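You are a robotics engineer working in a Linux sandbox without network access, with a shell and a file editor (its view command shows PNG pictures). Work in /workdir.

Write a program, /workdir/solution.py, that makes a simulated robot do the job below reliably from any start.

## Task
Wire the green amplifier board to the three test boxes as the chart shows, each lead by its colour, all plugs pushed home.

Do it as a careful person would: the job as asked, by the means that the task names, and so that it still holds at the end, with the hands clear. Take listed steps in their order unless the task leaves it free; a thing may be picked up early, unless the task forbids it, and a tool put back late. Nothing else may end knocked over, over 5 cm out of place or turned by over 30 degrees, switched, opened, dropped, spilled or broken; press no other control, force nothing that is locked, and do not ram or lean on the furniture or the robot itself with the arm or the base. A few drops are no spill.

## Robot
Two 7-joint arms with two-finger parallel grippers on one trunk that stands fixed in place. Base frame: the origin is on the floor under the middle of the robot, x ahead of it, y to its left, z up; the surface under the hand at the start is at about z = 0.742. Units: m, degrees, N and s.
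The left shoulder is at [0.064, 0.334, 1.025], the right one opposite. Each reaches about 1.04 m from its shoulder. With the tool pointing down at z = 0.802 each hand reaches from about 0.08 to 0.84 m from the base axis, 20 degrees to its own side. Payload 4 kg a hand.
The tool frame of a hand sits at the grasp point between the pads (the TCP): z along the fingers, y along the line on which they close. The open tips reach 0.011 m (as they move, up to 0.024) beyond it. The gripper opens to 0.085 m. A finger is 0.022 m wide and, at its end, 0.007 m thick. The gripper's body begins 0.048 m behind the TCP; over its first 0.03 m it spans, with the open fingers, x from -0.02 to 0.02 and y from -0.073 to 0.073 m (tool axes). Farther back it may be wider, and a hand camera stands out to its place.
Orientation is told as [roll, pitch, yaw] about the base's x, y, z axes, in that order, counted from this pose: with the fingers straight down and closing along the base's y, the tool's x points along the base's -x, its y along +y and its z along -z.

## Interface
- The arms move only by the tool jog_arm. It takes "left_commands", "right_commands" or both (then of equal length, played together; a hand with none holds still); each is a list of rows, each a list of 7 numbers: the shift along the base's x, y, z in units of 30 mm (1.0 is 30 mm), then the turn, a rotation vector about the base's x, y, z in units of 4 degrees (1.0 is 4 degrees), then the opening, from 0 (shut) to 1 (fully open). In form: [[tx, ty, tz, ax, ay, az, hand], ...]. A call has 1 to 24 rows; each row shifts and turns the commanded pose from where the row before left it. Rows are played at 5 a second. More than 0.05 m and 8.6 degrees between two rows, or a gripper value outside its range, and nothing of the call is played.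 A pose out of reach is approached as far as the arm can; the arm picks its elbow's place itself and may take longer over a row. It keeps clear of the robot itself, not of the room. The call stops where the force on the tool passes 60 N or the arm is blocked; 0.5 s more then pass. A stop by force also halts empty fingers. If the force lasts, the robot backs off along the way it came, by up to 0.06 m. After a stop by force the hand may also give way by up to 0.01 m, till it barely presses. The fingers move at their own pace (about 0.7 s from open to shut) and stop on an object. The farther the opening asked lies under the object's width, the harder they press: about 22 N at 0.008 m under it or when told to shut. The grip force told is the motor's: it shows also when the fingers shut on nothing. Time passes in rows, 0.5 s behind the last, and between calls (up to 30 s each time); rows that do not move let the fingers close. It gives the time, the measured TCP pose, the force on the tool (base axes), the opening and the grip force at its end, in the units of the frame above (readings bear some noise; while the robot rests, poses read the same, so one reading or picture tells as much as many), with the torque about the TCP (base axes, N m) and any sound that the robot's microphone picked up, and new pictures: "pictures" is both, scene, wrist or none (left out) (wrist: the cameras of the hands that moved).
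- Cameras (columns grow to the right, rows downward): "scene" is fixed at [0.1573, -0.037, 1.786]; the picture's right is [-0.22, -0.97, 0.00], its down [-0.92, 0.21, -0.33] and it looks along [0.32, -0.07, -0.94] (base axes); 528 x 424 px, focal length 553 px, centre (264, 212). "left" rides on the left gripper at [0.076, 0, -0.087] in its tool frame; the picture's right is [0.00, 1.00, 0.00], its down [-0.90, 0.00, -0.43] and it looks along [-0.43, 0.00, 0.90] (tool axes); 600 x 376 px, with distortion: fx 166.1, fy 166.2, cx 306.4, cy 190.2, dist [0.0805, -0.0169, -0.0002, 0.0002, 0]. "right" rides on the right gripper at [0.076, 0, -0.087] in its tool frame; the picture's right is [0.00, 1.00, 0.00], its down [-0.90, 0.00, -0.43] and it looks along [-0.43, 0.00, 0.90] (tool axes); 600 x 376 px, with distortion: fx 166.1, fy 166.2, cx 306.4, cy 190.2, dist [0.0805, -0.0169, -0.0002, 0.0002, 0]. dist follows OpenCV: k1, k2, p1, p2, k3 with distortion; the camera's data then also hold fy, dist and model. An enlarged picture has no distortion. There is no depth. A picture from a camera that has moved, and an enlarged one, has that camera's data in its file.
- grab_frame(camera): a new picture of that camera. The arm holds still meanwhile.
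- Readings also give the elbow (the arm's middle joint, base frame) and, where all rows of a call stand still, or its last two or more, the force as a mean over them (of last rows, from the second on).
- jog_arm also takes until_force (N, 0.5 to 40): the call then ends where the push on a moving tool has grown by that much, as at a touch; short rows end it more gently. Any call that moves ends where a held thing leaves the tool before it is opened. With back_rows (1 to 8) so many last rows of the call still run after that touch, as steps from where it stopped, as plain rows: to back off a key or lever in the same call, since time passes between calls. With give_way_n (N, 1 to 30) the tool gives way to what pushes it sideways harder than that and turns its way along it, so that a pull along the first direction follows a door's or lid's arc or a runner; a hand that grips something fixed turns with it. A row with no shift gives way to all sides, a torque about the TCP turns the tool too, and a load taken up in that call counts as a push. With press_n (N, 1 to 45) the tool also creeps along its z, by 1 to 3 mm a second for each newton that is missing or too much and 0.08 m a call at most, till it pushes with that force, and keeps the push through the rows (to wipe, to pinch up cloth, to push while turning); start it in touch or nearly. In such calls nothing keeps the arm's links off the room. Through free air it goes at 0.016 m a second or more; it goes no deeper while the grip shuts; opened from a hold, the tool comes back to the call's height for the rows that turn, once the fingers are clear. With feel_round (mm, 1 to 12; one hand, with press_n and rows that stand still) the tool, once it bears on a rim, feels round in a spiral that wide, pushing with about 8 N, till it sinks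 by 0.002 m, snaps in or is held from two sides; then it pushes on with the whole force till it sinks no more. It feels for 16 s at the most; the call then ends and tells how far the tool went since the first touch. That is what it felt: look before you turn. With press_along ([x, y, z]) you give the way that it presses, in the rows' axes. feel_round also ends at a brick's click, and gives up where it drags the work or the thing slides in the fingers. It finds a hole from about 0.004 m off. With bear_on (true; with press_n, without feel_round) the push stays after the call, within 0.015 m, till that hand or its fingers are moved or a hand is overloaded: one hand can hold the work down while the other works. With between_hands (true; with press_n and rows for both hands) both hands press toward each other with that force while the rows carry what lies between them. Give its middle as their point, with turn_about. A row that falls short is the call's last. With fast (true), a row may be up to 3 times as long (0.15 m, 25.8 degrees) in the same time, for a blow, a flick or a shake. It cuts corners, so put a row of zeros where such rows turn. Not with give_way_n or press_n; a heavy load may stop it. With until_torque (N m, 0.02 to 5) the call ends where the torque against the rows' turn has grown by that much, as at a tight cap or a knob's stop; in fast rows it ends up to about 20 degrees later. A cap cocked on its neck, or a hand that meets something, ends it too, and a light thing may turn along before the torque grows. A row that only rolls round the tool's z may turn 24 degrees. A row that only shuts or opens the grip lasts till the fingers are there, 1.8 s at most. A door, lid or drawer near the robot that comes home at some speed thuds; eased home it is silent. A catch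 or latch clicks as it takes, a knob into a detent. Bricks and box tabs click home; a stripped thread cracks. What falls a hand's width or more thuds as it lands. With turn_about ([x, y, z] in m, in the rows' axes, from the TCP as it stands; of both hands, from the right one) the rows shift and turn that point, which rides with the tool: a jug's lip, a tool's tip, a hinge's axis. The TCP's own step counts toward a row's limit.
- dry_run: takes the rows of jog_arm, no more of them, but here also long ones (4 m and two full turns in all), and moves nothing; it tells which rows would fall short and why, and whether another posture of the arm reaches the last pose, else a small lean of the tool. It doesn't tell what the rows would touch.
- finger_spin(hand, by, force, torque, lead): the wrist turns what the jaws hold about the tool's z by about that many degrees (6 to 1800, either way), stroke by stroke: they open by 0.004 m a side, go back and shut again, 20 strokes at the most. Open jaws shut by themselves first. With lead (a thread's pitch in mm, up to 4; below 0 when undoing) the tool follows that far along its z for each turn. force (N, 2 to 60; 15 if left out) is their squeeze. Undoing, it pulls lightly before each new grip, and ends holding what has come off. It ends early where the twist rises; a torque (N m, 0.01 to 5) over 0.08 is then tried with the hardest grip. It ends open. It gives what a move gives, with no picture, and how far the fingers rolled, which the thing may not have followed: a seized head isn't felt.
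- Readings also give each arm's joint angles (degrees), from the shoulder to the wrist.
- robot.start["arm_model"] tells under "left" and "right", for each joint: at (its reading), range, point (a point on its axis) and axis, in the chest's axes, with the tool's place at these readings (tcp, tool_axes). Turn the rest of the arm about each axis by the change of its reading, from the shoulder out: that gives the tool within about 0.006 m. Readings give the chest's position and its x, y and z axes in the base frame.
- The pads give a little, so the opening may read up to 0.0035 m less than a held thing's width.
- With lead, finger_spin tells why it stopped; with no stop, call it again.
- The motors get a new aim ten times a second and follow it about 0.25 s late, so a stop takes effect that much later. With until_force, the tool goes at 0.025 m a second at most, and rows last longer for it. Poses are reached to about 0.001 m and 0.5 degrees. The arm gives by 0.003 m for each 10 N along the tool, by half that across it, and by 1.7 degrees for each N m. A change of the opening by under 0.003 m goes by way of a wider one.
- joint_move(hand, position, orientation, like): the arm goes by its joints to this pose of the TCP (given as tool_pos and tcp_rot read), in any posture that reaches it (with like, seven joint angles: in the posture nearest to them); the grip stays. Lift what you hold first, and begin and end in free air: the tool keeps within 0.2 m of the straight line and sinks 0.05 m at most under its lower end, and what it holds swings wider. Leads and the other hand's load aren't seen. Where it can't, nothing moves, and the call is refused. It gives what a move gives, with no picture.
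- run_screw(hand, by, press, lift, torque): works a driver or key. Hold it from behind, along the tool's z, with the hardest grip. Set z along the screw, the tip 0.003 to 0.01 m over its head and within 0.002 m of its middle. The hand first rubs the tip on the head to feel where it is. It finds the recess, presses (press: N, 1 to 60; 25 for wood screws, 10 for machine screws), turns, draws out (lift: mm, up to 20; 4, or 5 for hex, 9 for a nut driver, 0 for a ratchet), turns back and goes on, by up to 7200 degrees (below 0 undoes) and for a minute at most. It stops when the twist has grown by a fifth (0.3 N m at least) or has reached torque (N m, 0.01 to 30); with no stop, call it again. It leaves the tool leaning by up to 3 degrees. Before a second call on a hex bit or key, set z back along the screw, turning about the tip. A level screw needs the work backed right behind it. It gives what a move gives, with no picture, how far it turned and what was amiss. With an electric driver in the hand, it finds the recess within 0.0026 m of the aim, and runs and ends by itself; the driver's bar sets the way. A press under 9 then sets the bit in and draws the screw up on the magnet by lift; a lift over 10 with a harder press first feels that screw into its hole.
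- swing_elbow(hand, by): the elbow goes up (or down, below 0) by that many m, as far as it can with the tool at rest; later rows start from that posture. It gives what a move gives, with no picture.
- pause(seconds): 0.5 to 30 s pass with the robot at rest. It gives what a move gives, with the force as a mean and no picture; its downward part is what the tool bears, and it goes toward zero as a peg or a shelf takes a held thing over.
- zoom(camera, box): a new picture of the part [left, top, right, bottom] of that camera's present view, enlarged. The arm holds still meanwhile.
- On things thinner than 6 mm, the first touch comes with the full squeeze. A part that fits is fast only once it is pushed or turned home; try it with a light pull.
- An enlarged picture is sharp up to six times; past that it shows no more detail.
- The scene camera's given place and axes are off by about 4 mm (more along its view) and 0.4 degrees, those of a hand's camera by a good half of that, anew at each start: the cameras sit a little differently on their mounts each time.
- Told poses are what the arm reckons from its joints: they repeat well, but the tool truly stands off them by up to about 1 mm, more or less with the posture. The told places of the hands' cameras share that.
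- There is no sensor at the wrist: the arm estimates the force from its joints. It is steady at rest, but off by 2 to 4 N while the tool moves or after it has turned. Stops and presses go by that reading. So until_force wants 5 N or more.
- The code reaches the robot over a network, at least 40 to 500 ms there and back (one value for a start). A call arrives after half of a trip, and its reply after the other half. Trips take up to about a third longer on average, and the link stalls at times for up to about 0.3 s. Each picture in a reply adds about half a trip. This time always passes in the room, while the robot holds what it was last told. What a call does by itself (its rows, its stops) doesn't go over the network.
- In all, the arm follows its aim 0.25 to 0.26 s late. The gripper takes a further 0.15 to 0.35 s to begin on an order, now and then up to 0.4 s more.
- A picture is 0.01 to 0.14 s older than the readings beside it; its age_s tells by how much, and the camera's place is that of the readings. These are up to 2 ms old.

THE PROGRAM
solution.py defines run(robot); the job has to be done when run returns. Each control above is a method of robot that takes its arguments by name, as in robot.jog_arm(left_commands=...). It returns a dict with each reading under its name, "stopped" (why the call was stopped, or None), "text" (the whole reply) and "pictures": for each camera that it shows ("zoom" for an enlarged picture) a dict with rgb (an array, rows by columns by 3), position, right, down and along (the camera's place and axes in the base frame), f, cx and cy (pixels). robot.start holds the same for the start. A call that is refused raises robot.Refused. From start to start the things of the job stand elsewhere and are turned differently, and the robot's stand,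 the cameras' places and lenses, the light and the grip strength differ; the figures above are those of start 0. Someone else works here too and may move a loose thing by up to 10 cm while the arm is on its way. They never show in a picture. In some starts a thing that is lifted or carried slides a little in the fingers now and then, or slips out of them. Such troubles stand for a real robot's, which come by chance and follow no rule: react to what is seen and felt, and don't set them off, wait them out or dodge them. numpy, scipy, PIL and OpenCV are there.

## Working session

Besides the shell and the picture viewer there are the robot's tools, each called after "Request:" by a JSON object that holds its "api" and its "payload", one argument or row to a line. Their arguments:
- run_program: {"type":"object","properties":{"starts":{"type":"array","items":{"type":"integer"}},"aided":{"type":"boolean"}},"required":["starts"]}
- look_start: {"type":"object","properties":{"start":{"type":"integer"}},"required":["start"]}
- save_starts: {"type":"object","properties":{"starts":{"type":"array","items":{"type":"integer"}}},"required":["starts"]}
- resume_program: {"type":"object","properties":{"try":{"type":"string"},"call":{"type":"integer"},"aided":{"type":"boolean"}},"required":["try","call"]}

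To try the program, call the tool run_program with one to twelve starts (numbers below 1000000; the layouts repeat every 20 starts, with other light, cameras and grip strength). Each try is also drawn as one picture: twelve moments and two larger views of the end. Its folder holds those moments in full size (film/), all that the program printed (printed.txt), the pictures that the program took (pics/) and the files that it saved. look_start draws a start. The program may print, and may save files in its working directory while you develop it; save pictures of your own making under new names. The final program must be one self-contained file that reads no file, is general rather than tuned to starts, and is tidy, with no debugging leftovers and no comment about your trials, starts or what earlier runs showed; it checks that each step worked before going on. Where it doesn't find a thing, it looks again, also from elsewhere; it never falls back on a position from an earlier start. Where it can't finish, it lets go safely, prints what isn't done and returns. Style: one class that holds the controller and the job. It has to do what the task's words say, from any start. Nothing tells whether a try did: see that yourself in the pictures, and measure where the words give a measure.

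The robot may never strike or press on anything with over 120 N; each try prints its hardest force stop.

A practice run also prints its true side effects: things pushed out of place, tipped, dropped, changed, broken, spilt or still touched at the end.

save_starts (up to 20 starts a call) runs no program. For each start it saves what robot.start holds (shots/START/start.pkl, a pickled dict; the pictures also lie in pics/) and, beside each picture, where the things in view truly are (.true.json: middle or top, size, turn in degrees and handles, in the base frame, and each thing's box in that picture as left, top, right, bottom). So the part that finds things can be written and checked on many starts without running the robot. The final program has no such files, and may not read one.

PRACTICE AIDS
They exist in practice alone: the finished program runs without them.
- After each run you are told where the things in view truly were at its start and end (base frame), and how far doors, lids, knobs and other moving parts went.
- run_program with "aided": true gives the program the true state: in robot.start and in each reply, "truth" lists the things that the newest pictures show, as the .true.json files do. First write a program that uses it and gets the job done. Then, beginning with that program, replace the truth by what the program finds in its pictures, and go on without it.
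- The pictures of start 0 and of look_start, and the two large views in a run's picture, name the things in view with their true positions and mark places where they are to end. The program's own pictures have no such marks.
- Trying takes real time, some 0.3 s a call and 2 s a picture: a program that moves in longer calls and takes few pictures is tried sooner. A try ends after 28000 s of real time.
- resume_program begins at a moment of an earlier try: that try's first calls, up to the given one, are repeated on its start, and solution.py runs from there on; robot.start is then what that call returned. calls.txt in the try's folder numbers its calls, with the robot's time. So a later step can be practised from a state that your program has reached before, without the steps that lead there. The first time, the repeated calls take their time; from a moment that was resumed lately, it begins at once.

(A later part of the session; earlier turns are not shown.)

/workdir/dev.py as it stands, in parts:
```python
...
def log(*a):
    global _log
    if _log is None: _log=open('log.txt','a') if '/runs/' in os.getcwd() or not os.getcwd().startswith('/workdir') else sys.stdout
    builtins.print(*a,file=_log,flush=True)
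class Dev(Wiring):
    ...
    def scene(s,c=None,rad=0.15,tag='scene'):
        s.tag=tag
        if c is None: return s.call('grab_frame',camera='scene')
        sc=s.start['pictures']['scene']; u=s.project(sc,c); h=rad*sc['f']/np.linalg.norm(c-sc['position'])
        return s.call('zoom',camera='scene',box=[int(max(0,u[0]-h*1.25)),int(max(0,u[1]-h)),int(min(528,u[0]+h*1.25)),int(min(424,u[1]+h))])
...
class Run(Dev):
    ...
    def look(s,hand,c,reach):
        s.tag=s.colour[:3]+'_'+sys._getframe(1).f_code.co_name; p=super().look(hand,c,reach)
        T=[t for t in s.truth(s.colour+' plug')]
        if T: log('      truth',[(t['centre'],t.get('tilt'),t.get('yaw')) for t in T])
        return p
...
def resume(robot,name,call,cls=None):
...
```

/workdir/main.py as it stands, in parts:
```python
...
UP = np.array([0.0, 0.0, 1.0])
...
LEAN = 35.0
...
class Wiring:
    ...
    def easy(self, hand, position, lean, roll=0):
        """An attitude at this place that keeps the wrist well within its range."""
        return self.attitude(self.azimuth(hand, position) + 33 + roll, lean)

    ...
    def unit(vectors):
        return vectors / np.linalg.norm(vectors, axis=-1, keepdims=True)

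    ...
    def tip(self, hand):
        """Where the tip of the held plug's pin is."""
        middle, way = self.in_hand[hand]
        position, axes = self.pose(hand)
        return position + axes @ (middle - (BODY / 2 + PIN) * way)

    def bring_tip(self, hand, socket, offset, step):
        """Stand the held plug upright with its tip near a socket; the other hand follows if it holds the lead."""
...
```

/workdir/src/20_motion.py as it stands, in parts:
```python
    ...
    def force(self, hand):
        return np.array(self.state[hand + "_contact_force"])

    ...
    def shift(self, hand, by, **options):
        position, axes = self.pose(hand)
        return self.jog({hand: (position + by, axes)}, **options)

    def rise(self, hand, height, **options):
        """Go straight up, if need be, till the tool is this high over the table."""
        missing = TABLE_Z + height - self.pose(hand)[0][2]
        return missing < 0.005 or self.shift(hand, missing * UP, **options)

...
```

```bash
cd /workdir; for s in 0 14 9 2; do echo == $s; ls runs/017_start$s/*whi*.png 2>/dev/null | sed 's/.*\///' | tr '\n' ' '; echo; done; awk '/>> pick .white/,0' runs/017_start0/log.txt | grep -E 'NOTE|pic|>>' | cut -c1-220 | head -120; cat mont.py
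```

```text
== 0
p093_whi_pick.png p094_whi_take_lying.png p095_whi_find_hanging.png p096_whi_find_hanging.png p097_whi_find_hanging.png p098_whi_find_hanging.png p099_whi_find_hanging.png p100_whi_find_hanging.png p101_whi_find_hanging.png p102_whi_find_hanging.png p103_whi_find_hanging.png p104_whi_find_hanging.png p105_whi_look_over.png p106_whi_look_over.png p107_whi_look_over.png p108_whi_look_over.png p109_whi_look_over.png p110_whi_look_over.png p111_whi_pick.png p112_whi_take_lying.png p113_whi_find_hanging.png p114_whi_find_hanging.png p115_whi_find_hanging.png p116_whi_find_hanging.png p117_whi_find_hanging.png p118_whi_take_hanging.png p119_whi_find_hanging.png p120_whi_find_hanging.png p121_whi_take_hanging.png p122_whi_find_hanging.png p123_whi_find_hanging.png p124_whi_find_hanging.png p125_whi_find_hanging.png p126_whi_find_hanging.png p127_whi_find_hanging.png p128_whi_find_hanging.png p129_whi_take_hanging.png p130_whi_find_hanging.png p131_whi_find_hanging.png p132_whi_find_hanging.png p133_whi_find_hanging.png p134_whi_take_hanging.png p135_whi_look_over.png p136_whi_look_over.png p137_whi_look_over.png p138_whi_look_over.png p139_whi_look_over.png p140_whi_look_over.png p141_whi_pick.png p142_whi_take_lying.png p143_whi_find_hanging.png p144_whi_find_hanging.png p145_whi_find_hanging.png p146_whi_find_hanging.png p147_whi_find_hanging.png 
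== 14
p149_whi_pick.png p150_whi_take_lying.png p151_whi_find_hanging.png p152_whi_find_hanging.png p153_whi_find_hanging.png p154_whi_find_hanging.png p155_whi_find_hanging.png p156_whi_find_hanging.png p157_whi_find_hanging.png p158_whi_find_hanging.png p159_whi_find_hanging.png p160_whi_find_hanging.png p161_whi_look_over.png p162_whi_look_over.png p163_whi_look_over.png p164_whi_look_over.png p165_whi_look_over.png p166_whi_look_over.png p167_whi_pick.png p168_whi_take_lying.png p169_whi_find_hanging.png p170_whi_find_hanging.png p171_whi_take_hanging.png p172_whi_find_hanging.png p173_whi_find_hanging.png p174_whi_find_hanging.png p175_whi_find_hanging.png p176_whi_find_hanging.png p177_whi_look_over.png p178_whi_look_over.png p179_whi_look_over.png p180_whi_look_over.png p181_whi_look_over.png p182_whi_look_over.png p183_whi_pick.png p184_whi_take_lying.png p185_whi_find_hanging.png p186_whi_find_hanging.png p187_whi_take_hanging.png p188_whi_find_hanging.png p189_whi_find_hanging.png p190_whi_find_hanging.png p191_whi_find_hanging.png p192_whi_find_hanging.png 
== 9

== 2
p283_whi_pick.png p284_whi_pick.png p285_whi_pick.png p286_whi_pick.png p287_whi_pick.png p288_whi_pick.png p289_whi_pick.png 
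>> pick [white] [409]
  [411] pic p093_whi_pick right
  [414] pic p094_whi_take_lying right
<< pick False cpu 22.9
NOTE [419] STEP white pick False {'left': None, 'right': 'across'}
>> take_hanging [left white 0] [419]
  [423] pic p095_whi_find_hanging left
NOTE [423] hanging Plug(0.33,[ 0.4479 -0.0519  0.9539],[ 0.541 -0.033  0.84 ])
  [425] pic p096_whi_find_hanging left
NOTE [425] hanging Plug(0.20,[ 0.4087 -0.0092  0.9744],[0.495 0.012 0.869])
  [427] pic p097_whi_find_hanging left
NOTE [427] hanging Plug(0.37,[ 0.4116 -0.078   0.9487],[0.45  0.082 0.889])
  [429] pic p098_whi_find_hanging left
NOTE [429] hanging Plug(0.20,[ 0.4068 -0.0736  0.9509],[0.531 0.001 0.847])
  [431] pic p099_whi_find_hanging left
NOTE [431] hanging Plug(0.34,[ 0.4219 -0.0927  0.9602],[0.42  0.064 0.905])
NOTE [431] STEP white take False {'left': None, 'right': 'across'}
>> take_hanging [left white 1] [432]
  [436] pic p100_whi_find_hanging left
NOTE [436] hanging Plug(0.33,[ 0.4486 -0.0518  0.9535],[0.496 0.026 0.868])
  [438] pic p101_whi_find_hanging left
NOTE [438] hanging Plug(0.22,[ 0.4095 -0.0124  0.9737],[0.446 0.043 0.894])
  [440] pic p102_whi_find_hanging left
NOTE [440] hanging Plug(0.35,[ 0.416  -0.0825  0.9459],[0.464 0.064 0.884])
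  [442] pic p103_whi_find_hanging left
NOTE [442] hanging Plug(0.18,[ 0.4161 -0.0826  0.9459],[0.472 0.056 0.88 ])
  [444] pic p104_whi_find_hanging left
NOTE [444] hanging Plug(0.36,[ 0.4195 -0.0925  0.9611],[ 0.514 -0.06   0.856])
NOTE [444] STEP white take False {'left': None, 'right': 'across'}
>> lay_down [right] [445]
NOTE [446] STEP white take False {'left': None, 'right': None}
>> pick [white] [447]
  [449] pic p105_whi_look_over left
  [450] pic p106_whi_look_over left
  [451] pic p107_whi_look_over left
  [452] pic p108_whi_look_over left
  [455] pic p109_whi_look_over right
  [456] pic p110_whi_look_over right
  [459] pic p111_whi_pick left
  [462] pic p112_whi_take_lying left
<< pick True cpu 22.0
NOTE [468] STEP white pick True {'left': 'across', 'right': None}
>> take_hanging [right white 3] [468]
  [472] pic p113_whi_find_hanging right
NOTE [472] hanging Plug(0.47,[0.5106 0.0434 0.898 ],[0.217 0.075 0.973])
  [474] pic p114_whi_find_hanging right
NOTE [474] hanging Plug(0.42,[0.523  0.0214 0.9112],[ 0.245 -0.019  0.969])
  [476] pic p115_whi_find_hanging right
NOTE [476] hanging Plug(0.25,[0.5227 0.0241 0.9093],[ 0.245 -0.007  0.97 ])
  [478] pic p116_whi_find_hanging right
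NOTE [478] hanging Plug(0.45,[0.5196 0.0429 0.898 ],[0.239 0.094 0.967])
  [480] pic p117_whi_find_hanging right
NOTE [480] hanging Plug(0.50,[0.5232 0.023  0.9097],[ 0.241 -0.     0.971])
NOTE [480] take [0 35.0000] 0.0889
  [484] pic p118_whi_take_hanging right
NOTE [484] grip right 0.2855 [0.006  0.0004 0.0185] [-0.5814 -0.0074 -0.8136] 35.5525 0.0076 was [0.0047 0.     0.0192] [-0.575  -0.     -0.8181]
NOTE [487] STEP white take True {'left': 'across', 'right': 'upright'}
>> let_hang [left] [487]
NOTE [491] STEP white let go True {'left': None, 'right': 'upright'}
>> take_hanging [left white 3] [491]
  [495] pic p119_whi_find_hanging left
NOTE [495] hanging Plug(0.64,[0.5033 0.0187 0.9235],[ 0.201 -0.369  0.907])
  [497] pic p120_whi_find_hanging left
NOTE [497] hanging Plug(0.54,[0.4984 0.0208 0.9273],[ 0.177 -0.357  0.917])
NOTE [497] take [40 40.0000] 0.2245
  [501] pic p121_whi_take_hanging left
NOTE [501] grip left 0.1608 [0.0045 0.0006 0.0173] [-0.6429  0.004  -0.766 ] 40.0068 0.0057 was [0.0055 0.     0.0182] [-0.6432 -0.     -0.7657]
NOTE [503] STEP white take True {'left': 'askew', 'right': 'upright'}
>> let_hang [left] [503]
NOTE [507] STEP white let go True {'left': None, 'right': 'upright'}
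>> take_hanging [left white 3] [507]
  [511] pic p122_whi_find_hanging left
NOTE [511] hanging Plug(0.29,[ 0.5311 -0.0419  0.9609],[0.215 0.023 0.976])
  [513] pic p123_whi_find_hanging left
NOTE [513] hanging Plug(0.31,[0.4713 0.0129 0.9421],[ 0.543 -0.006  0.839])
  [515] pic p124_whi_find_hanging left
NOTE [515] hanging Plug(0.16,[0.4706 0.0128 0.9425],[ 0.567 -0.005  0.824])
  [517] pic p125_whi_find_hanging left
NOTE [517] hanging Plug(0.32,[0.4508 0.0184 1.0051],[0.407 0.051 0.912])
  [519] pic p126_whi_find_hanging left
NOTE [519] hanging Plug(0.17,[0.4444 0.0189 1.0072],[0.459 0.045 0.887])
NOTE [519] STEP white take False {'left': None, 'right': 'upright'}
>> take_hanging [left white 4] [520]
  [524] pic p127_whi_find_hanging left
NOTE [524] hanging Plug(0.61,[0.5054 0.0135 0.9205],[ 0.106 -0.262  0.959])
  [526] pic p128_whi_find_hanging left
NOTE [526] hanging Plug(0.53,[0.5028 0.0147 0.9228],[ 0.056 -0.248  0.967])
NOTE [526] take [20 35.0000] 0.0714
  [530] pic p129_whi_take_hanging left
NOTE [530] grip left 0.2205 [0.0043 0.0002 0.0201] [-0.5894 -0.0081 -0.8078] 36.1139 0.0079 was [0.0046 0.     0.0198] [-0.5764 -0.     -0.8171]
NOTE [532] STEP white take True {'left': 'askew', 'right': 'upright'}
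>> let_hang [left] [532]
NOTE [536] STEP white let go True {'left': None, 'right': 'upright'}
>> take_hanging [left white 4] [536]
  [540] pic p130_whi_find_hanging left
NOTE [540] hanging Plug(0.44,[ 0.4699 -0.024   0.9163],[ 0.377 -0.038  0.925])
  [542] pic p131_whi_find_hanging left
NOTE [542] hanging Plug(0.23,[ 0.4702 -0.0242  0.9161],[ 0.419 -0.066  0.906])
  [544] pic p132_whi_find_hanging left
NOTE [544] hanging Plug(0.43,[0.5089 0.0032 0.9189],[ 0.096 -0.118  0.988])
  [546] pic p133_whi_find_hanging left
NOTE [546] hanging Plug(0.46,[0.499  0.006  0.9224],[ 0.178 -0.175  0.968])
NOTE [546] take [0 45.0000] 0.2054
  [550] pic p134_whi_take_hanging left
NOTE [550] grip left 0.3185 [0.0053 0.     0.0205] [-0.7234 -0.001  -0.6905] 46.3322 0.0085 was [ 0.0071 -0.      0.0183] [-0.7114 -0.     -0.7028]
NOTE [552] STEP white take False {'left': 'upright', 'right': None}
>> lay_down [left] [553]
NOTE [558] STEP white take False {'left': None, 'right': None}
>> pick [white] [560]
  [562] pic p135_whi_look_over left
  [563] pic p136_whi_look_over left
  [564] pic p137_whi_look_over left
  [565] pic p138_whi_look_over left
  [568] pic p139_whi_look_over right
  [569] pic p140_whi_look_over right
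  [572] pic p141_whi_pick left
  [575] pic p142_whi_take_lying left
<< pick True cpu 20.5
NOTE [581] STEP white pick True {'left': 'across', 'right': None}
>> take_hanging [right white 6] [581]
import sys,cv2,numpy as np
def mont(files,out,cols=2,scale=1.0):
    ims=[cv2.imread(f) if isinstance(f,str) else f for f in files]
    if scale!=1: ims=[cv2.resize(i,None,fx=scale,fy=scale,interpolation=cv2.INTER_AREA if scale<1 else cv2.INTER_CUBIC) for i in ims]
    h=max(i.shape[0] for i in ims); w=max(i.shape[1] for i in ims)
    rows=(len(ims)+cols-1)//cols
    M=np.zeros((rows*h,cols*w,3),np.uint8)
    for k,i in enumerate(ims):
        i=i.copy()
        if isinstance(files[k],str): cv2.putText(i,files[k].split('/')[-1][:-4],(3,14),0,0.5,(0,255,255),1)
        M[k//cols*h:k//cols*h+i.shape[0],k%cols*w:k%cols*w+i.shape[1]]=i
    cv2.imwrite(out,M)
if __name__=='__main__':
    mont(sys.argv[3:],'/workdir/v/m.png',int(sys.argv[1]),float(sys.argv[2]))
```

```bash
cd /workdir; python3 mont.py 4 0.75 runs/017_start0/p09[5-9]*.png runs/017_start0/p11[3-9]*.png runs/017_start0/p12[0-6]*.png runs/017_start0/p129*.png
```

```text
(no output)
```

View /workdir/v/m.png

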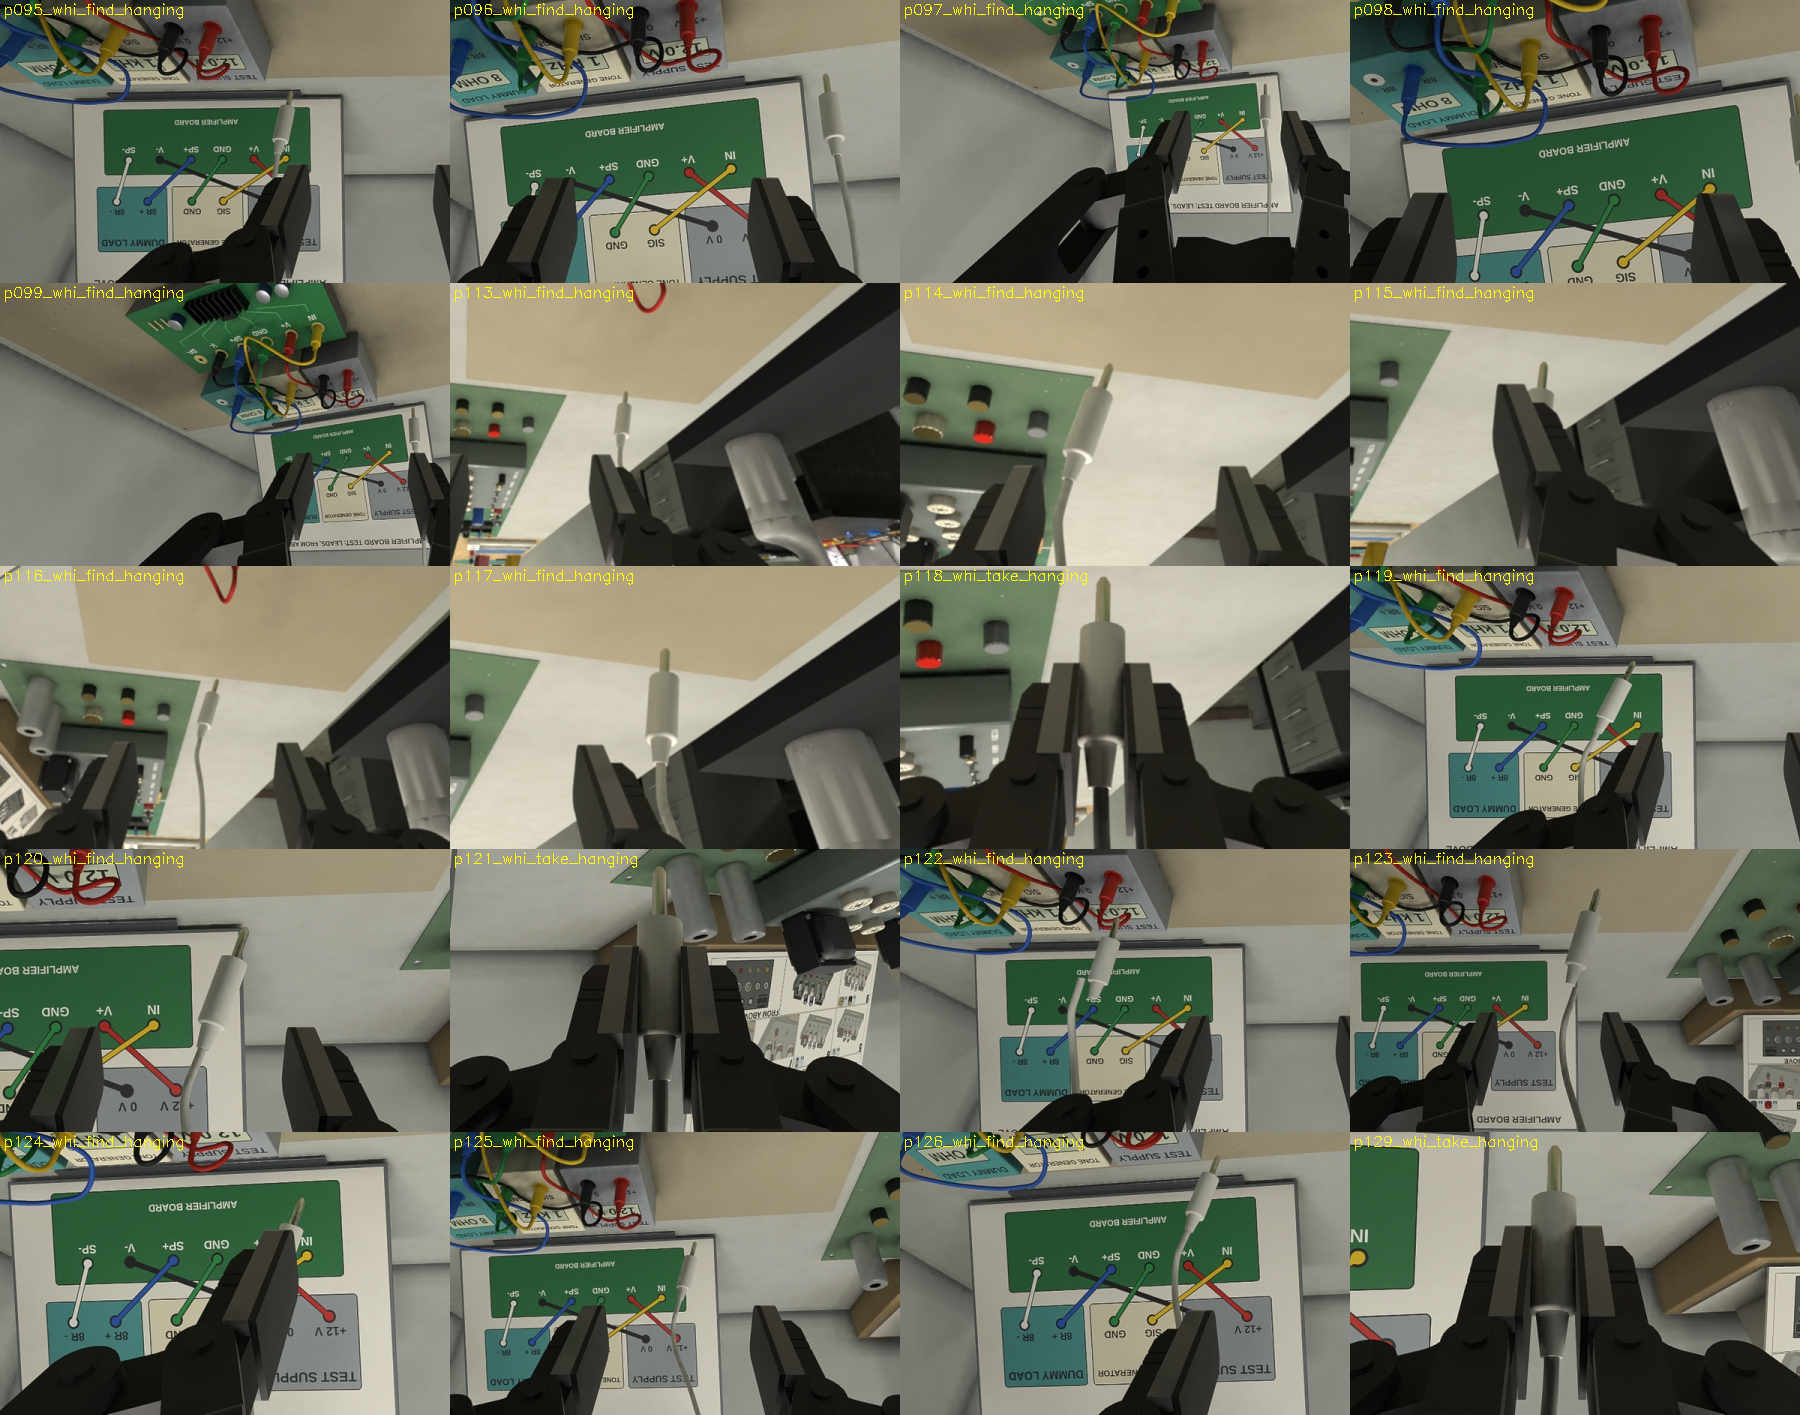

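```bash
cd /workdir; awk '/STEP green board/,/STEP green box/' runs/017_start0/log.txt | cut -c1-210; python3 mont.py 3 1 $(ls runs/017_start0/p*gre_{aim,enter,stands_proud}*.png | sort | tail -6)
```

```text
NOTE [317] STEP green board True {'left': None, 'right': 'upright'}
>> plug_in [right green [box 3] 0] [317]
  [318] t704.7 jog_arm r [0.5401, -0.1635, 0.9337] [-0.7, -35.8, 51.3] F [1.1, 0.6, -0.5] gap 0.0121 q [-3, 22, -10, 116, -55, 26, -87] 
  [319] pic p075_gre_aim right
      truth [([0.544, -0.159, 0.912], 1, 119.0), ([0.45, -0.151, 0.789], 1, -173.0)]
NOTE [319] ring [ 0.1779 -0.3504  0.    ] 0.4563
  [320] t706.5 jog_arm r [0.5145, -0.1939, 0.9096] [-0.1, -36.0, 50.8] F [0.9, 0.8, 1.5] gap 0.0121 q [-12, 23, -14, 122, -63, 24, -73] 
  [321] t708.3 jog_arm r [0.515, -0.1935, 0.8585] [-0.6, -36.1, 51.2] F [0.1, 1.4, 0.8] gap 0.0121 q [-20, 32, -26, 125, -84, 14, -48] 
  [322] t709.6 swing_elbow r [0.5145, -0.1939, 0.8589] [-0.7, -36.1, 51.3] F [0.0, 2.3, -0.9] gap 0.0121 q [-13, 30, -16, 125, -86, 19, -46] 
  [323] pic p076_gre_aim right
      truth [([0.519, -0.19, 0.837], 1, 119.0), ([0.45, -0.151, 0.789], 0, -173.0)]
NOTE [323] ring [-1.2375  3.075  -0.    ] 0.2808
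NOTE [323] grip right 0.6451 [0.005  0.0002 0.0217] [-0.604   0.0002 -0.797 ] 37.1566 0.0096 was [0.0058 0.0004 0.0204] [-0.5878 -0.0074 -0.8089]
  [324] t711.9 jog_arm r [0.5147, -0.1955, 0.8548] [-0.1, -37.2, 50.5] F [0.0, 2.1, -1.5] gap 0.0121 q [-14, 31, -17, 126, -92, 20, -40] 
  [325] t716.2 jog_arm r [0.5129, -0.1957, 0.8515] [-0.2, -37.2, 50.5] F [0.0, 0.6, 0.1] gap 0.0121 q [-14, 32, -16, 127, -94, 20, -37] 
  [326] t718.0 jog_arm r [0.5127, -0.1966, 0.8482] [-0.5, -37.5, 50.5] F [1.1, 1.6, 1.8] gap 0.0121 q [-14, 32, -16, 127, -98, 20, -34] STOP stopped in row 5 (right hand): the force on the tool changed by as mu
NOTE [326] depth 0.0013
  [327] pic p077_gre_enter right
      truth [([0.518, -0.192, 0.826], 2, 118.0), ([0.45, -0.151, 0.789], 0, -172.0)]
NOTE [327] grip right 0.6531 [ 0.0043 -0.0001  0.022 ] [-0.6084  0.0007 -0.7936] 37.4730 0.0094 was [0.005  0.0002 0.0217] [-0.604   0.0002 -0.797 ]
NOTE [327] missed by [-0.0008 -0.002   0.    ] [ 0.0004 -0.0006 -0.0011]
  [328] t720.0 jog_arm r [0.5124, -0.1962, 0.8524] [0.0, -37.3, 50.3] F [0.7, 0.2, -0.3] gap 0.0121 q [-14, 32, -16, 127, -94, 20, -38] 
  [329] t721.2 jog_arm r [0.5139, -0.1945, 0.8507] [0.0, -37.3, 50.2] F [0.1, -0.4, -0.3] gap 0.0121 q [-14, 32, -16, 127, -95, 20, -37] 
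  [330] t723.1 jog_arm r [0.5145, -0.1942, 0.8411] [-0.2, -37.5, 50.3] F [2.5, 2.0, 2.5] gap 0.0121 q [-13, 33, -15, 127, -101, 21, -31] 
NOTE [330] depth 0.0071
  [331] t725.9 jog_arm r [0.5151, -0.1943, 0.8325] [-0.3, -38.0, 50.5] F [-0.5, 0.3, 20.4] gap 0.0121 q [-12, 35, -13, 128, -106, 23, -25] 
   HEARD snap
NOTE [331] pressed 21 0.0156 True
  [332] t726.8 jog_arm r [0.5149, -0.1941, 0.834] [-0.2, -37.7, 50.5] F [2.7, 2.0, 9.5] gap 0.0121 q [-12, 34, -14, 127, -104, 22, -27] 
  [333] t727.8 jog_arm r [0.515, -0.194, 0.8341] [-0.1, -37.5, 50.4] F [4.4, 3.4, 0.6] gap 0.0121 q [-12, 34, -14, 127, -103, 22, -28] 
  [334] pic p078_gre_stands_proud right
      truth [([0.52, -0.189, 0.812], 2, 118.0), ([0.45, -0.151, 0.789], 0, -172.0)]
NOTE [334] stands 0.5217 [ 0.0001 -0.0001  0.0029]
  [335] t730.7 jog_arm r [0.5149, -0.194, 0.834] [0.0, -37.4, 50.4] F [0.0, 1.2, 2.3] gap 0.024 q [-12, 34, -14, 127, -103, 21, -28] 
  [336] t732.2 jog_arm r [0.4946, -0.2179, 0.8743] [-0.1, -37.4, 50.4] F [-1.0, 0.6, -2.4] gap 0.024 q [-17, 27, -15, 129, -84, 24, -46] 
  [337] t733.4 jog_arm r [0.4946, -0.2178, 0.9325] [-0.1, -37.3, 50.4] F [0.5, 1.4, -0.5] gap 0.024 q [-10, 17, -5, 125, -65, 32, -69] 
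  [338] t736.0 jog_arm r [0.4398, -0.4126, 1.1696] [0.2, -14.9, 21.3] F [-0.2, -0.4, -1.3] gap 0.024 q [-1, 1, 20, 85, -11, 83, -137] 
<< plug_in True cpu 2.4
NOTE [338] STEP green box True {'left': None, 'right': None}
```

View /workdir/v/m.png

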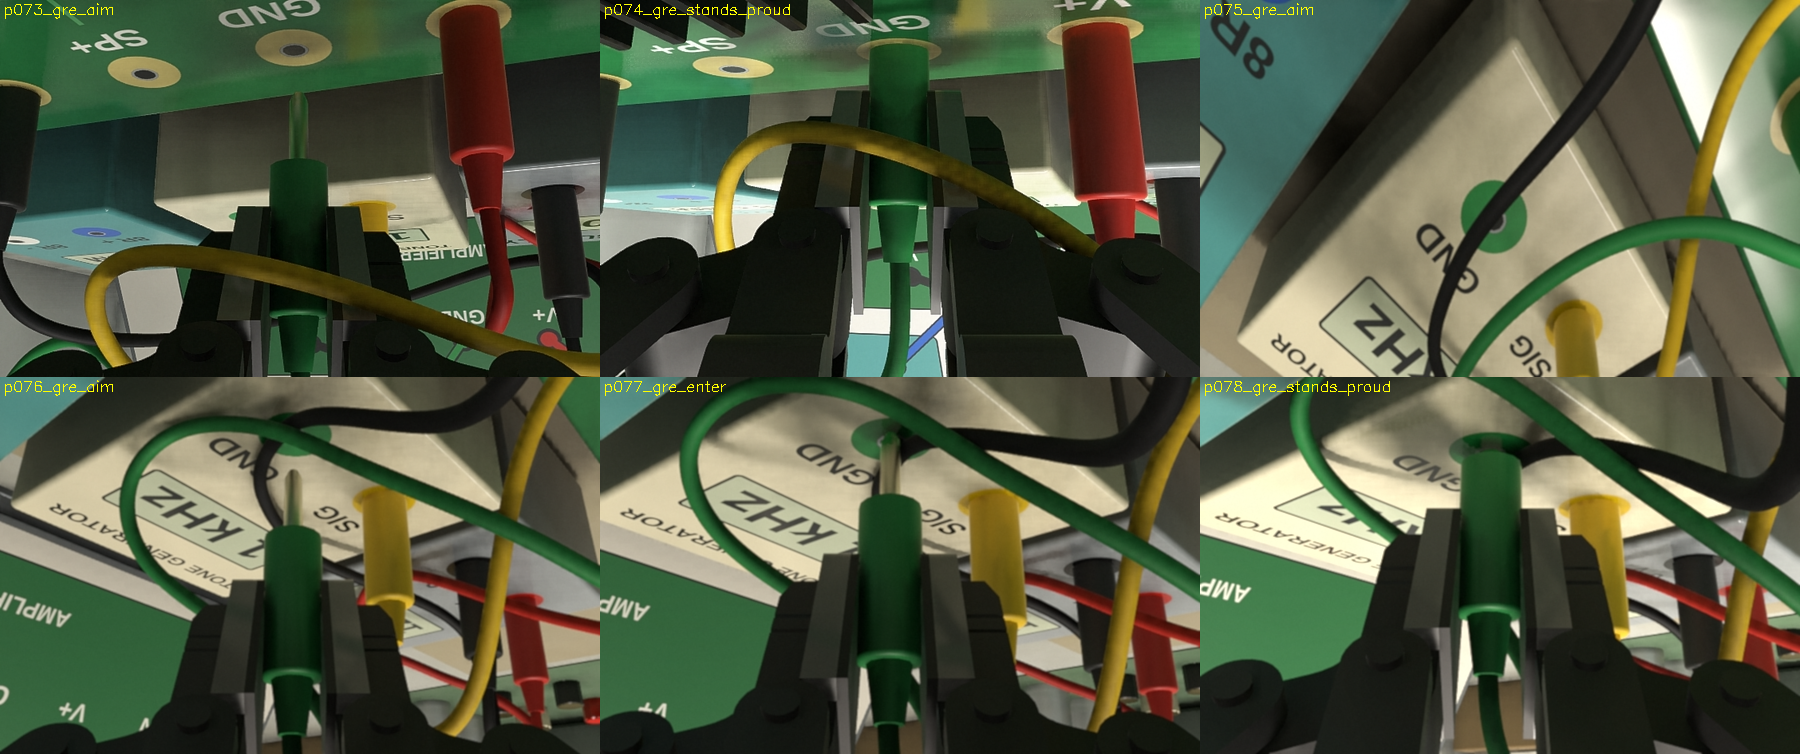

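```bash
cd /workdir; sed -n 318,326p runs/017_start0/calls.txt; cat > solution.py <<'EOF'
import sys; sys.path.insert(0,'/workdir')
from dev import *
def run(robot):
    w=resume(robot,'017_start0',323); h='right'; s=w.sockets['box',3]; w.colour='green'
    def view(tag):
        side=w.easy(h,s,LEAN)[:,1]
        w.bring_tip(h,s,0.04*np.cross(side,UP)+0.085*UP,0.025); w.tag=tag
        Dev.look(w,h,s,(0.07,0.07,0)); w.scene(s,0.13,tag)
    def push(d,reach):
        d=w.unit(np.array([*d,0.]))
        w.bring_tip(h,s,-0.011*d+0.06*UP,0.025); w.bring_tip(h,s,-0.011*d+0.01*UP,0.015); w.bring_tip(h,s,-0.011*d+0.0015*UP,0.004)
        w.shift(h,(reach+0.011)*d,step=0.005,until_force=8); log('F',w.force(h)); w.tag='pushed'; Dev.look(w,h,w.tip(h)+0.01*UP,(0.04,0.04,0.03))
        w.shift(h,-reach*d,step=0.01); w.rise(h,0.17,step=0.015)
    w.rise(h,0.17,step=0.015); view('before')
    for d,reach in (((1,-1),0.02),((1,-1),0.04),((-1,1),0.02),((-1,0),0.04)):
        push(d,reach); view('after')
EOF
```

```text
318 704.7 s jog_arm
319 704.9 s zoom
320 706.5 s jog_arm
321 708.3 s jog_arm
322 709.6 s swing_elbow
323 709.9 s zoom
324 711.9 s jog_arm
325 716.2 s jog_arm
326 718.0 s jog_arm
```

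Request:
{"api": "resume_program", "payload": {
  "try": "017_start0",
  "call": 323,
  "aided": true
}}

```text
start 0: the program ran to its end; ended at 764 s after 45 calls; force stops 0; side effects: rig green lead a is still touched; rig green lead is still touched; picture: runs/018_start0/film.png
truly, at the start (base frame, m): red test lead middle [0.489, -0.364, 0.744]; red plug middle [0.397, -0.332, 0.747], turned 81.0 degrees; red plug middle [0.392, -0.368, 0.747], turned 81.0 degrees; black test lead middle [0.597, 0.175, 0.744]; black plug middle [0.502, 0.193, 0.747], turned 89.0 degrees; black plug middle [0.502, 0.157, 0.747], turned 89.0 degrees; yellow test lead middle [0.386, -0.329, 0.746]; yellow plug middle [0.29, -0.341, 0.747], turned 113.0 degrees; yellow plug middle [0.304, -0.375, 0.747], turned 113.0 degrees; green test lead middle [0.377, -0.055, 0.773]; green plug middle [0.298, -0.06, 0.747], turned 95.0 degrees; green plug middle [0.301, -0.096, 0.747], turned 95.0 degrees; blue test lead middle [0.42, 0.083, 0.744]; blue plug middle [0.327, 0.06, 0.747], turned 115.0 degrees; blue plug middle [0.342, 0.027, 0.747], turned 115.0 degrees; white test lead middle [0.514, -0.439, 0.744]
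truly, at the end (base frame, m): red test lead middle [0.519, -0.086, 0.825]; red plug middle [0.52, -0.059, 0.809], turned 69.0 degrees; red plug middle [0.45, -0.113, 0.789], turned 157.0 degrees; black test lead middle [0.514, -0.153, 0.817]; black plug middle [0.52, -0.097, 0.809], turned 55.0 degrees; black plug middle [0.45, -0.227, 0.789], turned 81.0 degrees; yellow test lead middle [0.459, -0.146, 0.832]; yellow plug middle [0.45, -0.075, 0.789], turned 161.0 degrees; yellow plug middle [0.52, -0.151, 0.809], turned 82.0 degrees; green test lead middle [0.52, -0.169, 0.882]; green plug middle [0.545, -0.159, 0.912], turned 118.0 degrees; green plug middle [0.45, -0.151, 0.789], turned -172.0 degrees; blue test lead middle [0.42, 0.083, 0.744]; blue plug middle [0.327, 0.06, 0.747], turned 115.0 degrees; blue plug middle [0.342, 0.027, 0.747], turned 115.0 degrees; white test lead middle [0.514, -0.439, 0.744]
```

```bash
cd /workdir; cut -c1-170 runs/018_start0/log.txt | grep -E '^F|STOP'; ls runs/018_start0/*.png; python3 mont.py 3 0.9 runs/018_start0/p*.png
```

```text
F [-0.2 -2.  -2.8]
F [-1.4 -0.1 -1.3]
F [ 0.2  1.8 -1. ]
F [ 1.5 -0.5  1.2]
runs/018_start0/film.png
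runs/018_start0/p077_before.png
runs/018_start0/p078_before.png
runs/018_start0/p079_pushed.png
runs/018_start0/p080_after.png
runs/018_start0/p081_after.png
runs/018_start0/p082_pushed.png
runs/018_start0/p083_after.png
runs/018_start0/p084_after.png
runs/018_start0/p085_pushed.png
runs/018_start0/p086_after.png
runs/018_start0/p087_after.png
runs/018_start0/p088_pushed.png
runs/018_start0/p089_after.png
runs/018_start0/p090_after.png
```

View /workdir/v/m.png

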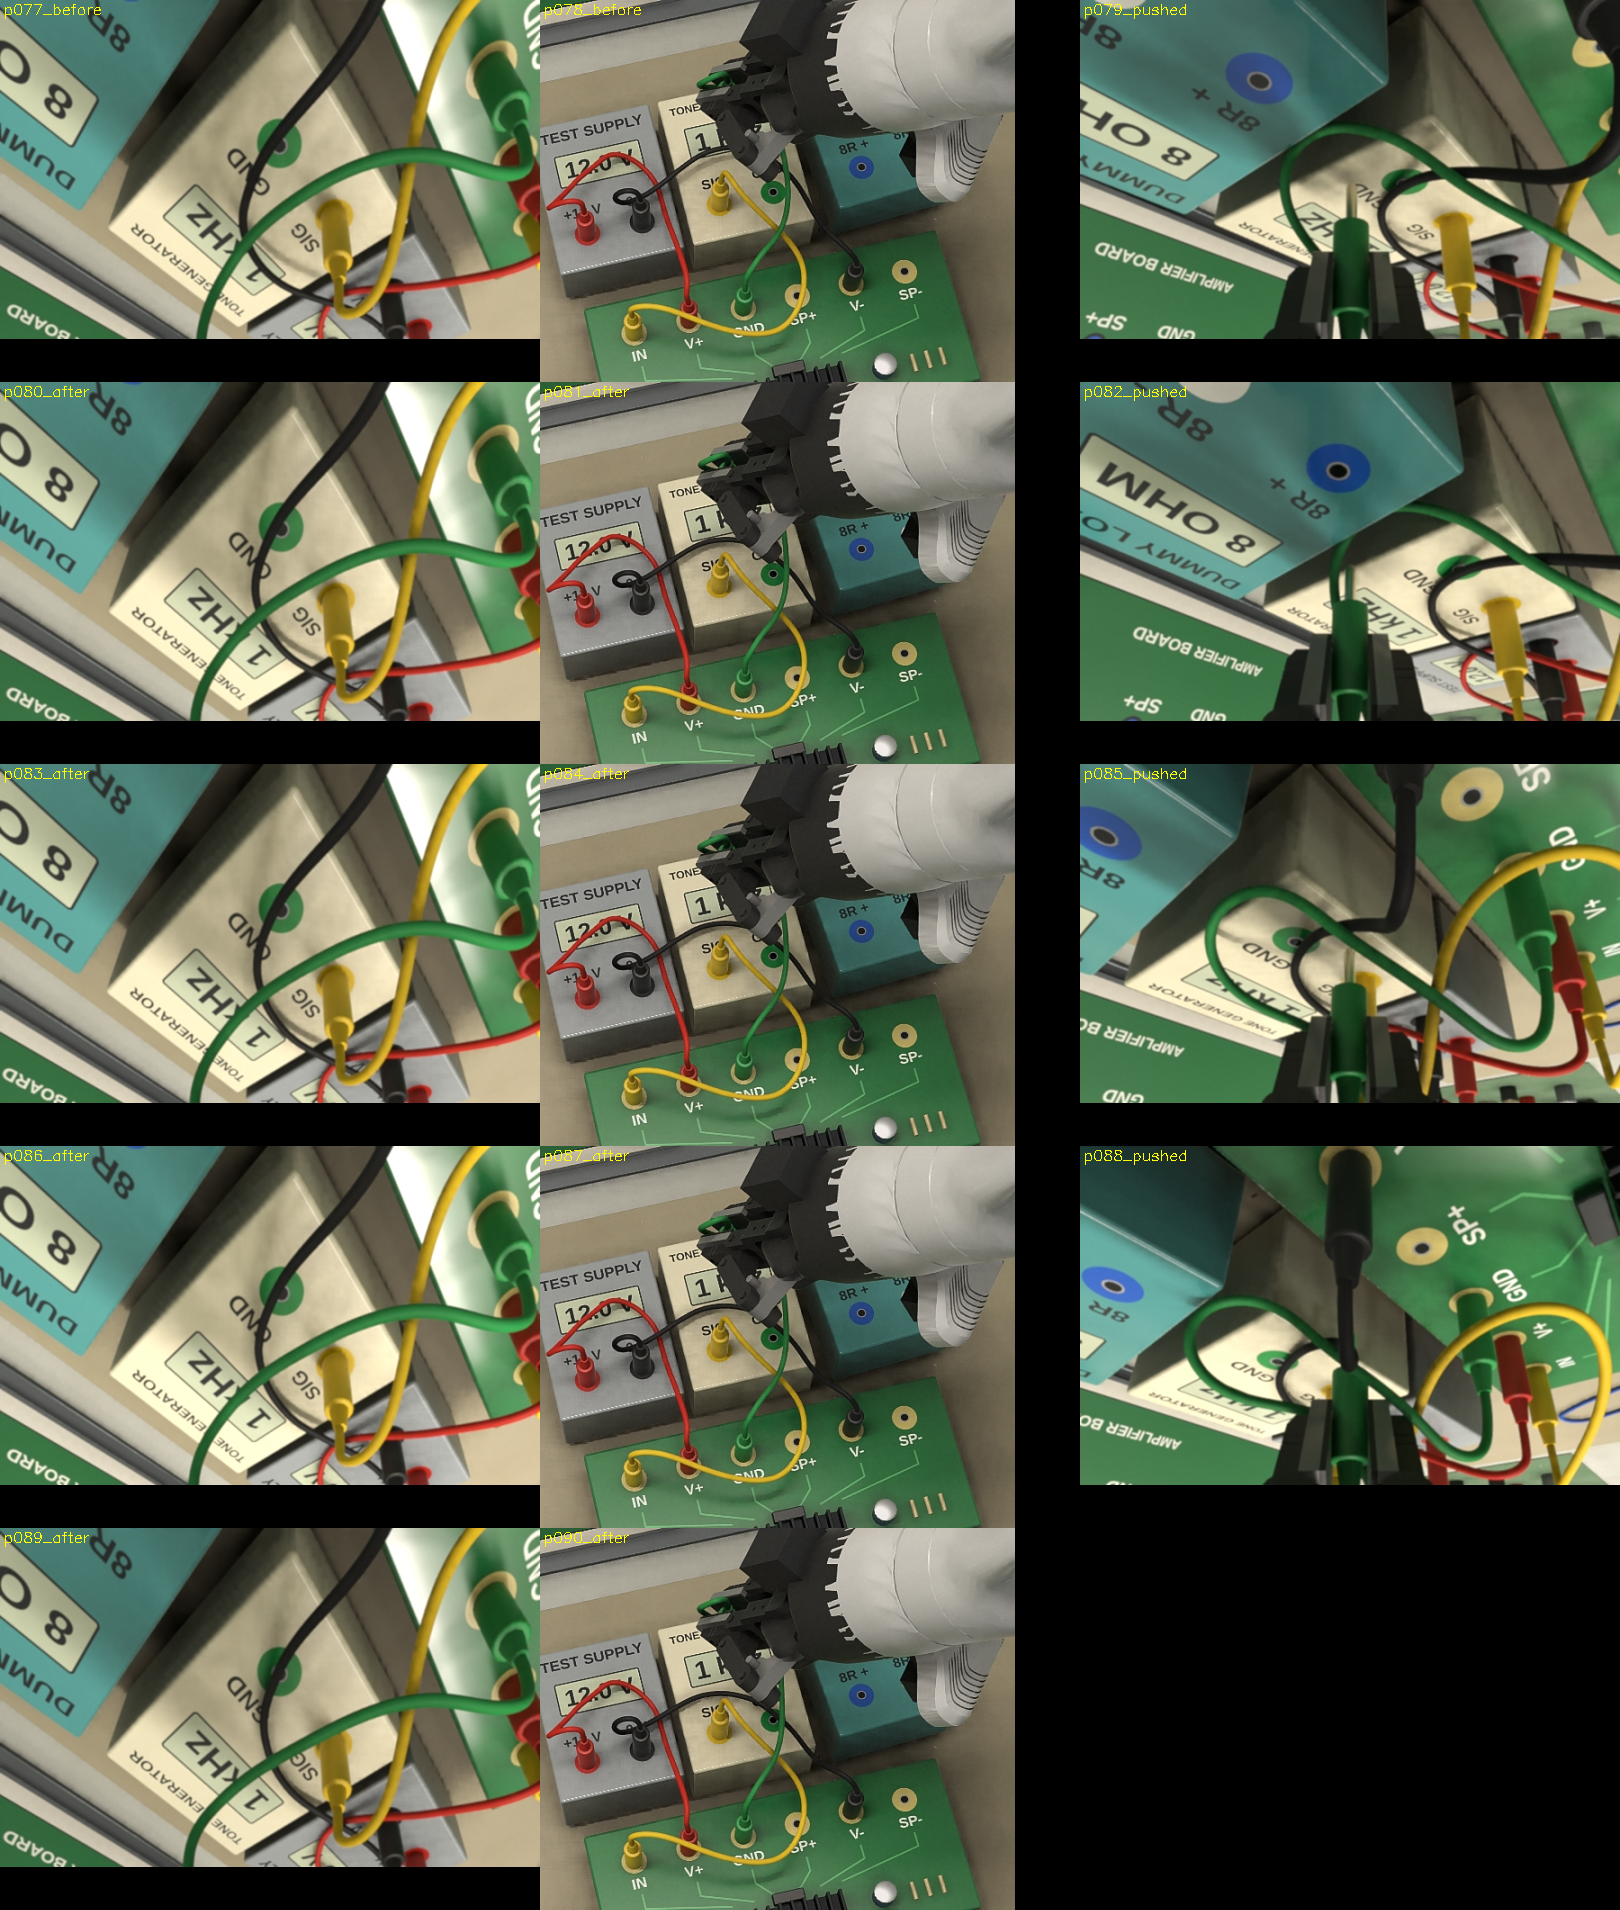

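```bash
cd /workdir; cat > solution.py <<'EOF'
import sys; sys.path.insert(0,'/workdir')
from dev import *
def run(robot):
    w=resume(robot,'017_start0',323); h='right'; s=w.sockets['box',3]; w.colour='green'
    def view(tag):
        side=w.easy(h,s,LEAN)[:,1]
        w.bring_tip(h,s,0.04*np.cross(side,UP)+0.085*UP,0.025); w.tag=tag
        Dev.look(w,h,s,(0.07,0.07,0))
    def push(d,reach):
        d=w.unit(np.array([*d,0.]))
        w.bring_tip(h,s,-0.011*d+0.06*UP,0.025); w.bring_tip(h,s,-0.011*d+0.01*UP,0.015); w.bring_tip(h,s,-0.011*d+0.003*UP,0.004)
        w.shift(h,-0.008*UP,step=0.001,until_force=5); log('F touch',w.force(h),w.tip(h)-s)
        w.tag='touch'; Dev.look(w,h,s+0.01*UP,(0.03,0.03,0.03))
        w.shift(h,(reach+0.011)/2*d,step=0.003); log('F',w.force(h),w.tip(h)-s); w.tag='half'; Dev.look(w,h,s+0.01*UP,(0.04,0.04,0.03))
        w.shift(h,(reach+0.011)/2*d,step=0.003); log('F',w.force(h),w.tip(h)-s); w.tag='pushed'; Dev.look(w,h,s+0.01*UP,(0.04,0.04,0.03))
        w.rise(h,0.17,step=0.015)
    w.rise(h,0.17,step=0.015)
    for d,reach in (((1,-1),0.022),((1,0),0.04),((-1,1),0.02),((-1,0),0.022)):
        push(d,reach); view('after')
EOF
```

```text
(no output)
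```

Request:
{"api": "resume_program", "payload": {
  "try": "017_start0",
  "call": 323,
  "aided": false
}}

```text
start 0: the program ran to its end; ended at 772 s after 49 calls; force stops 0; side effects: rig green lead a is still touched; rig green lead is still touched; picture: runs/019_start0/film.png
truly, at the start (base frame, m): red test lead middle [0.489, -0.364, 0.744]; red plug middle [0.397, -0.332, 0.747], turned 81.0 degrees; red plug middle [0.392, -0.368, 0.747], turned 81.0 degrees; black test lead middle [0.597, 0.175, 0.744]; black plug middle [0.502, 0.193, 0.747], turned 89.0 degrees; black plug middle [0.502, 0.157, 0.747], turned 89.0 degrees; yellow test lead middle [0.386, -0.329, 0.746]; yellow plug middle [0.29, -0.341, 0.747], turned 113.0 degrees; yellow plug middle [0.304, -0.375, 0.747], turned 113.0 degrees; green test lead middle [0.377, -0.055, 0.773]; green plug middle [0.298, -0.06, 0.747], turned 95.0 degrees; green plug middle [0.301, -0.096, 0.747], turned 95.0 degrees; blue test lead middle [0.42, 0.083, 0.744]; blue plug middle [0.327, 0.06, 0.747], turned 115.0 degrees; blue plug middle [0.342, 0.027, 0.747], turned 115.0 degrees; white test lead middle [0.514, -0.439, 0.744]
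truly, at the end (base frame, m): red test lead middle [0.519, -0.086, 0.825]; red plug middle [0.52, -0.059, 0.809], turned 69.0 degrees; red plug middle [0.45, -0.113, 0.789], turned 157.0 degrees; black test lead middle [0.517, -0.158, 0.819]; black plug middle [0.52, -0.097, 0.809], turned 55.0 degrees; black plug middle [0.45, -0.227, 0.789], turned 81.0 degrees; yellow test lead middle [0.459, -0.146, 0.832]; yellow plug middle [0.45, -0.075, 0.789], turned 161.0 degrees; yellow plug middle [0.52, -0.151, 0.809], turned 82.0 degrees; green test lead middle [0.52, -0.17, 0.881]; green plug middle [0.545, -0.159, 0.912], turned 116.0 degrees; green plug middle [0.45, -0.151, 0.789], turned -172.0 degrees; blue test lead middle [0.42, 0.083, 0.744]; blue plug middle [0.327, 0.06, 0.747], turned 115.0 degrees; blue plug middle [0.342, 0.027, 0.747], turned 115.0 degrees; white test lead middle [0.514, -0.439, 0.744]
```

```bash
cd /workdir; cut -c1-170 runs/019_start0/log.txt | grep -E '^F'; python3 mont.py 4 0.8 runs/019_start0/p*.png
```

```text
F touch [ 1.  -0.6  1.7] [-0.0071  0.0081 -0.001 ]
F [ 1.8 -1.5 -0.2] [ 0.0042 -0.0026 -0.0009]
F [1.9 0.1 2.8] [ 0.0159 -0.0139  0.0007]
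F touch [-0.4  0.7  0.7] [-0.0104 -0.     -0.0011]
F [ 1.   0.3 -0.4] [ 0.0144  0.0004 -0.001 ]
F [1.  0.2 1.5] [ 0.0395  0.0001 -0.0013]
F touch [-0.6 -0.5  1.4] [ 0.0081 -0.0082 -0.0012]
F [-0.2 -1.6 -0.8] [-0.003   0.0032 -0.0009]
F [ 0.9 -1.5 -0.6] [-0.0141  0.0137 -0.0011]
F touch [ 0.7 -1.1  0.7] [ 0.011   0.0008 -0.0012]
F [ 0.5  0.  -1.4] [-0.0054  0.0009 -0.001 ]
F [ 2.7  0.5 -0.9] [-0.0218  0.0006 -0.0009]
```

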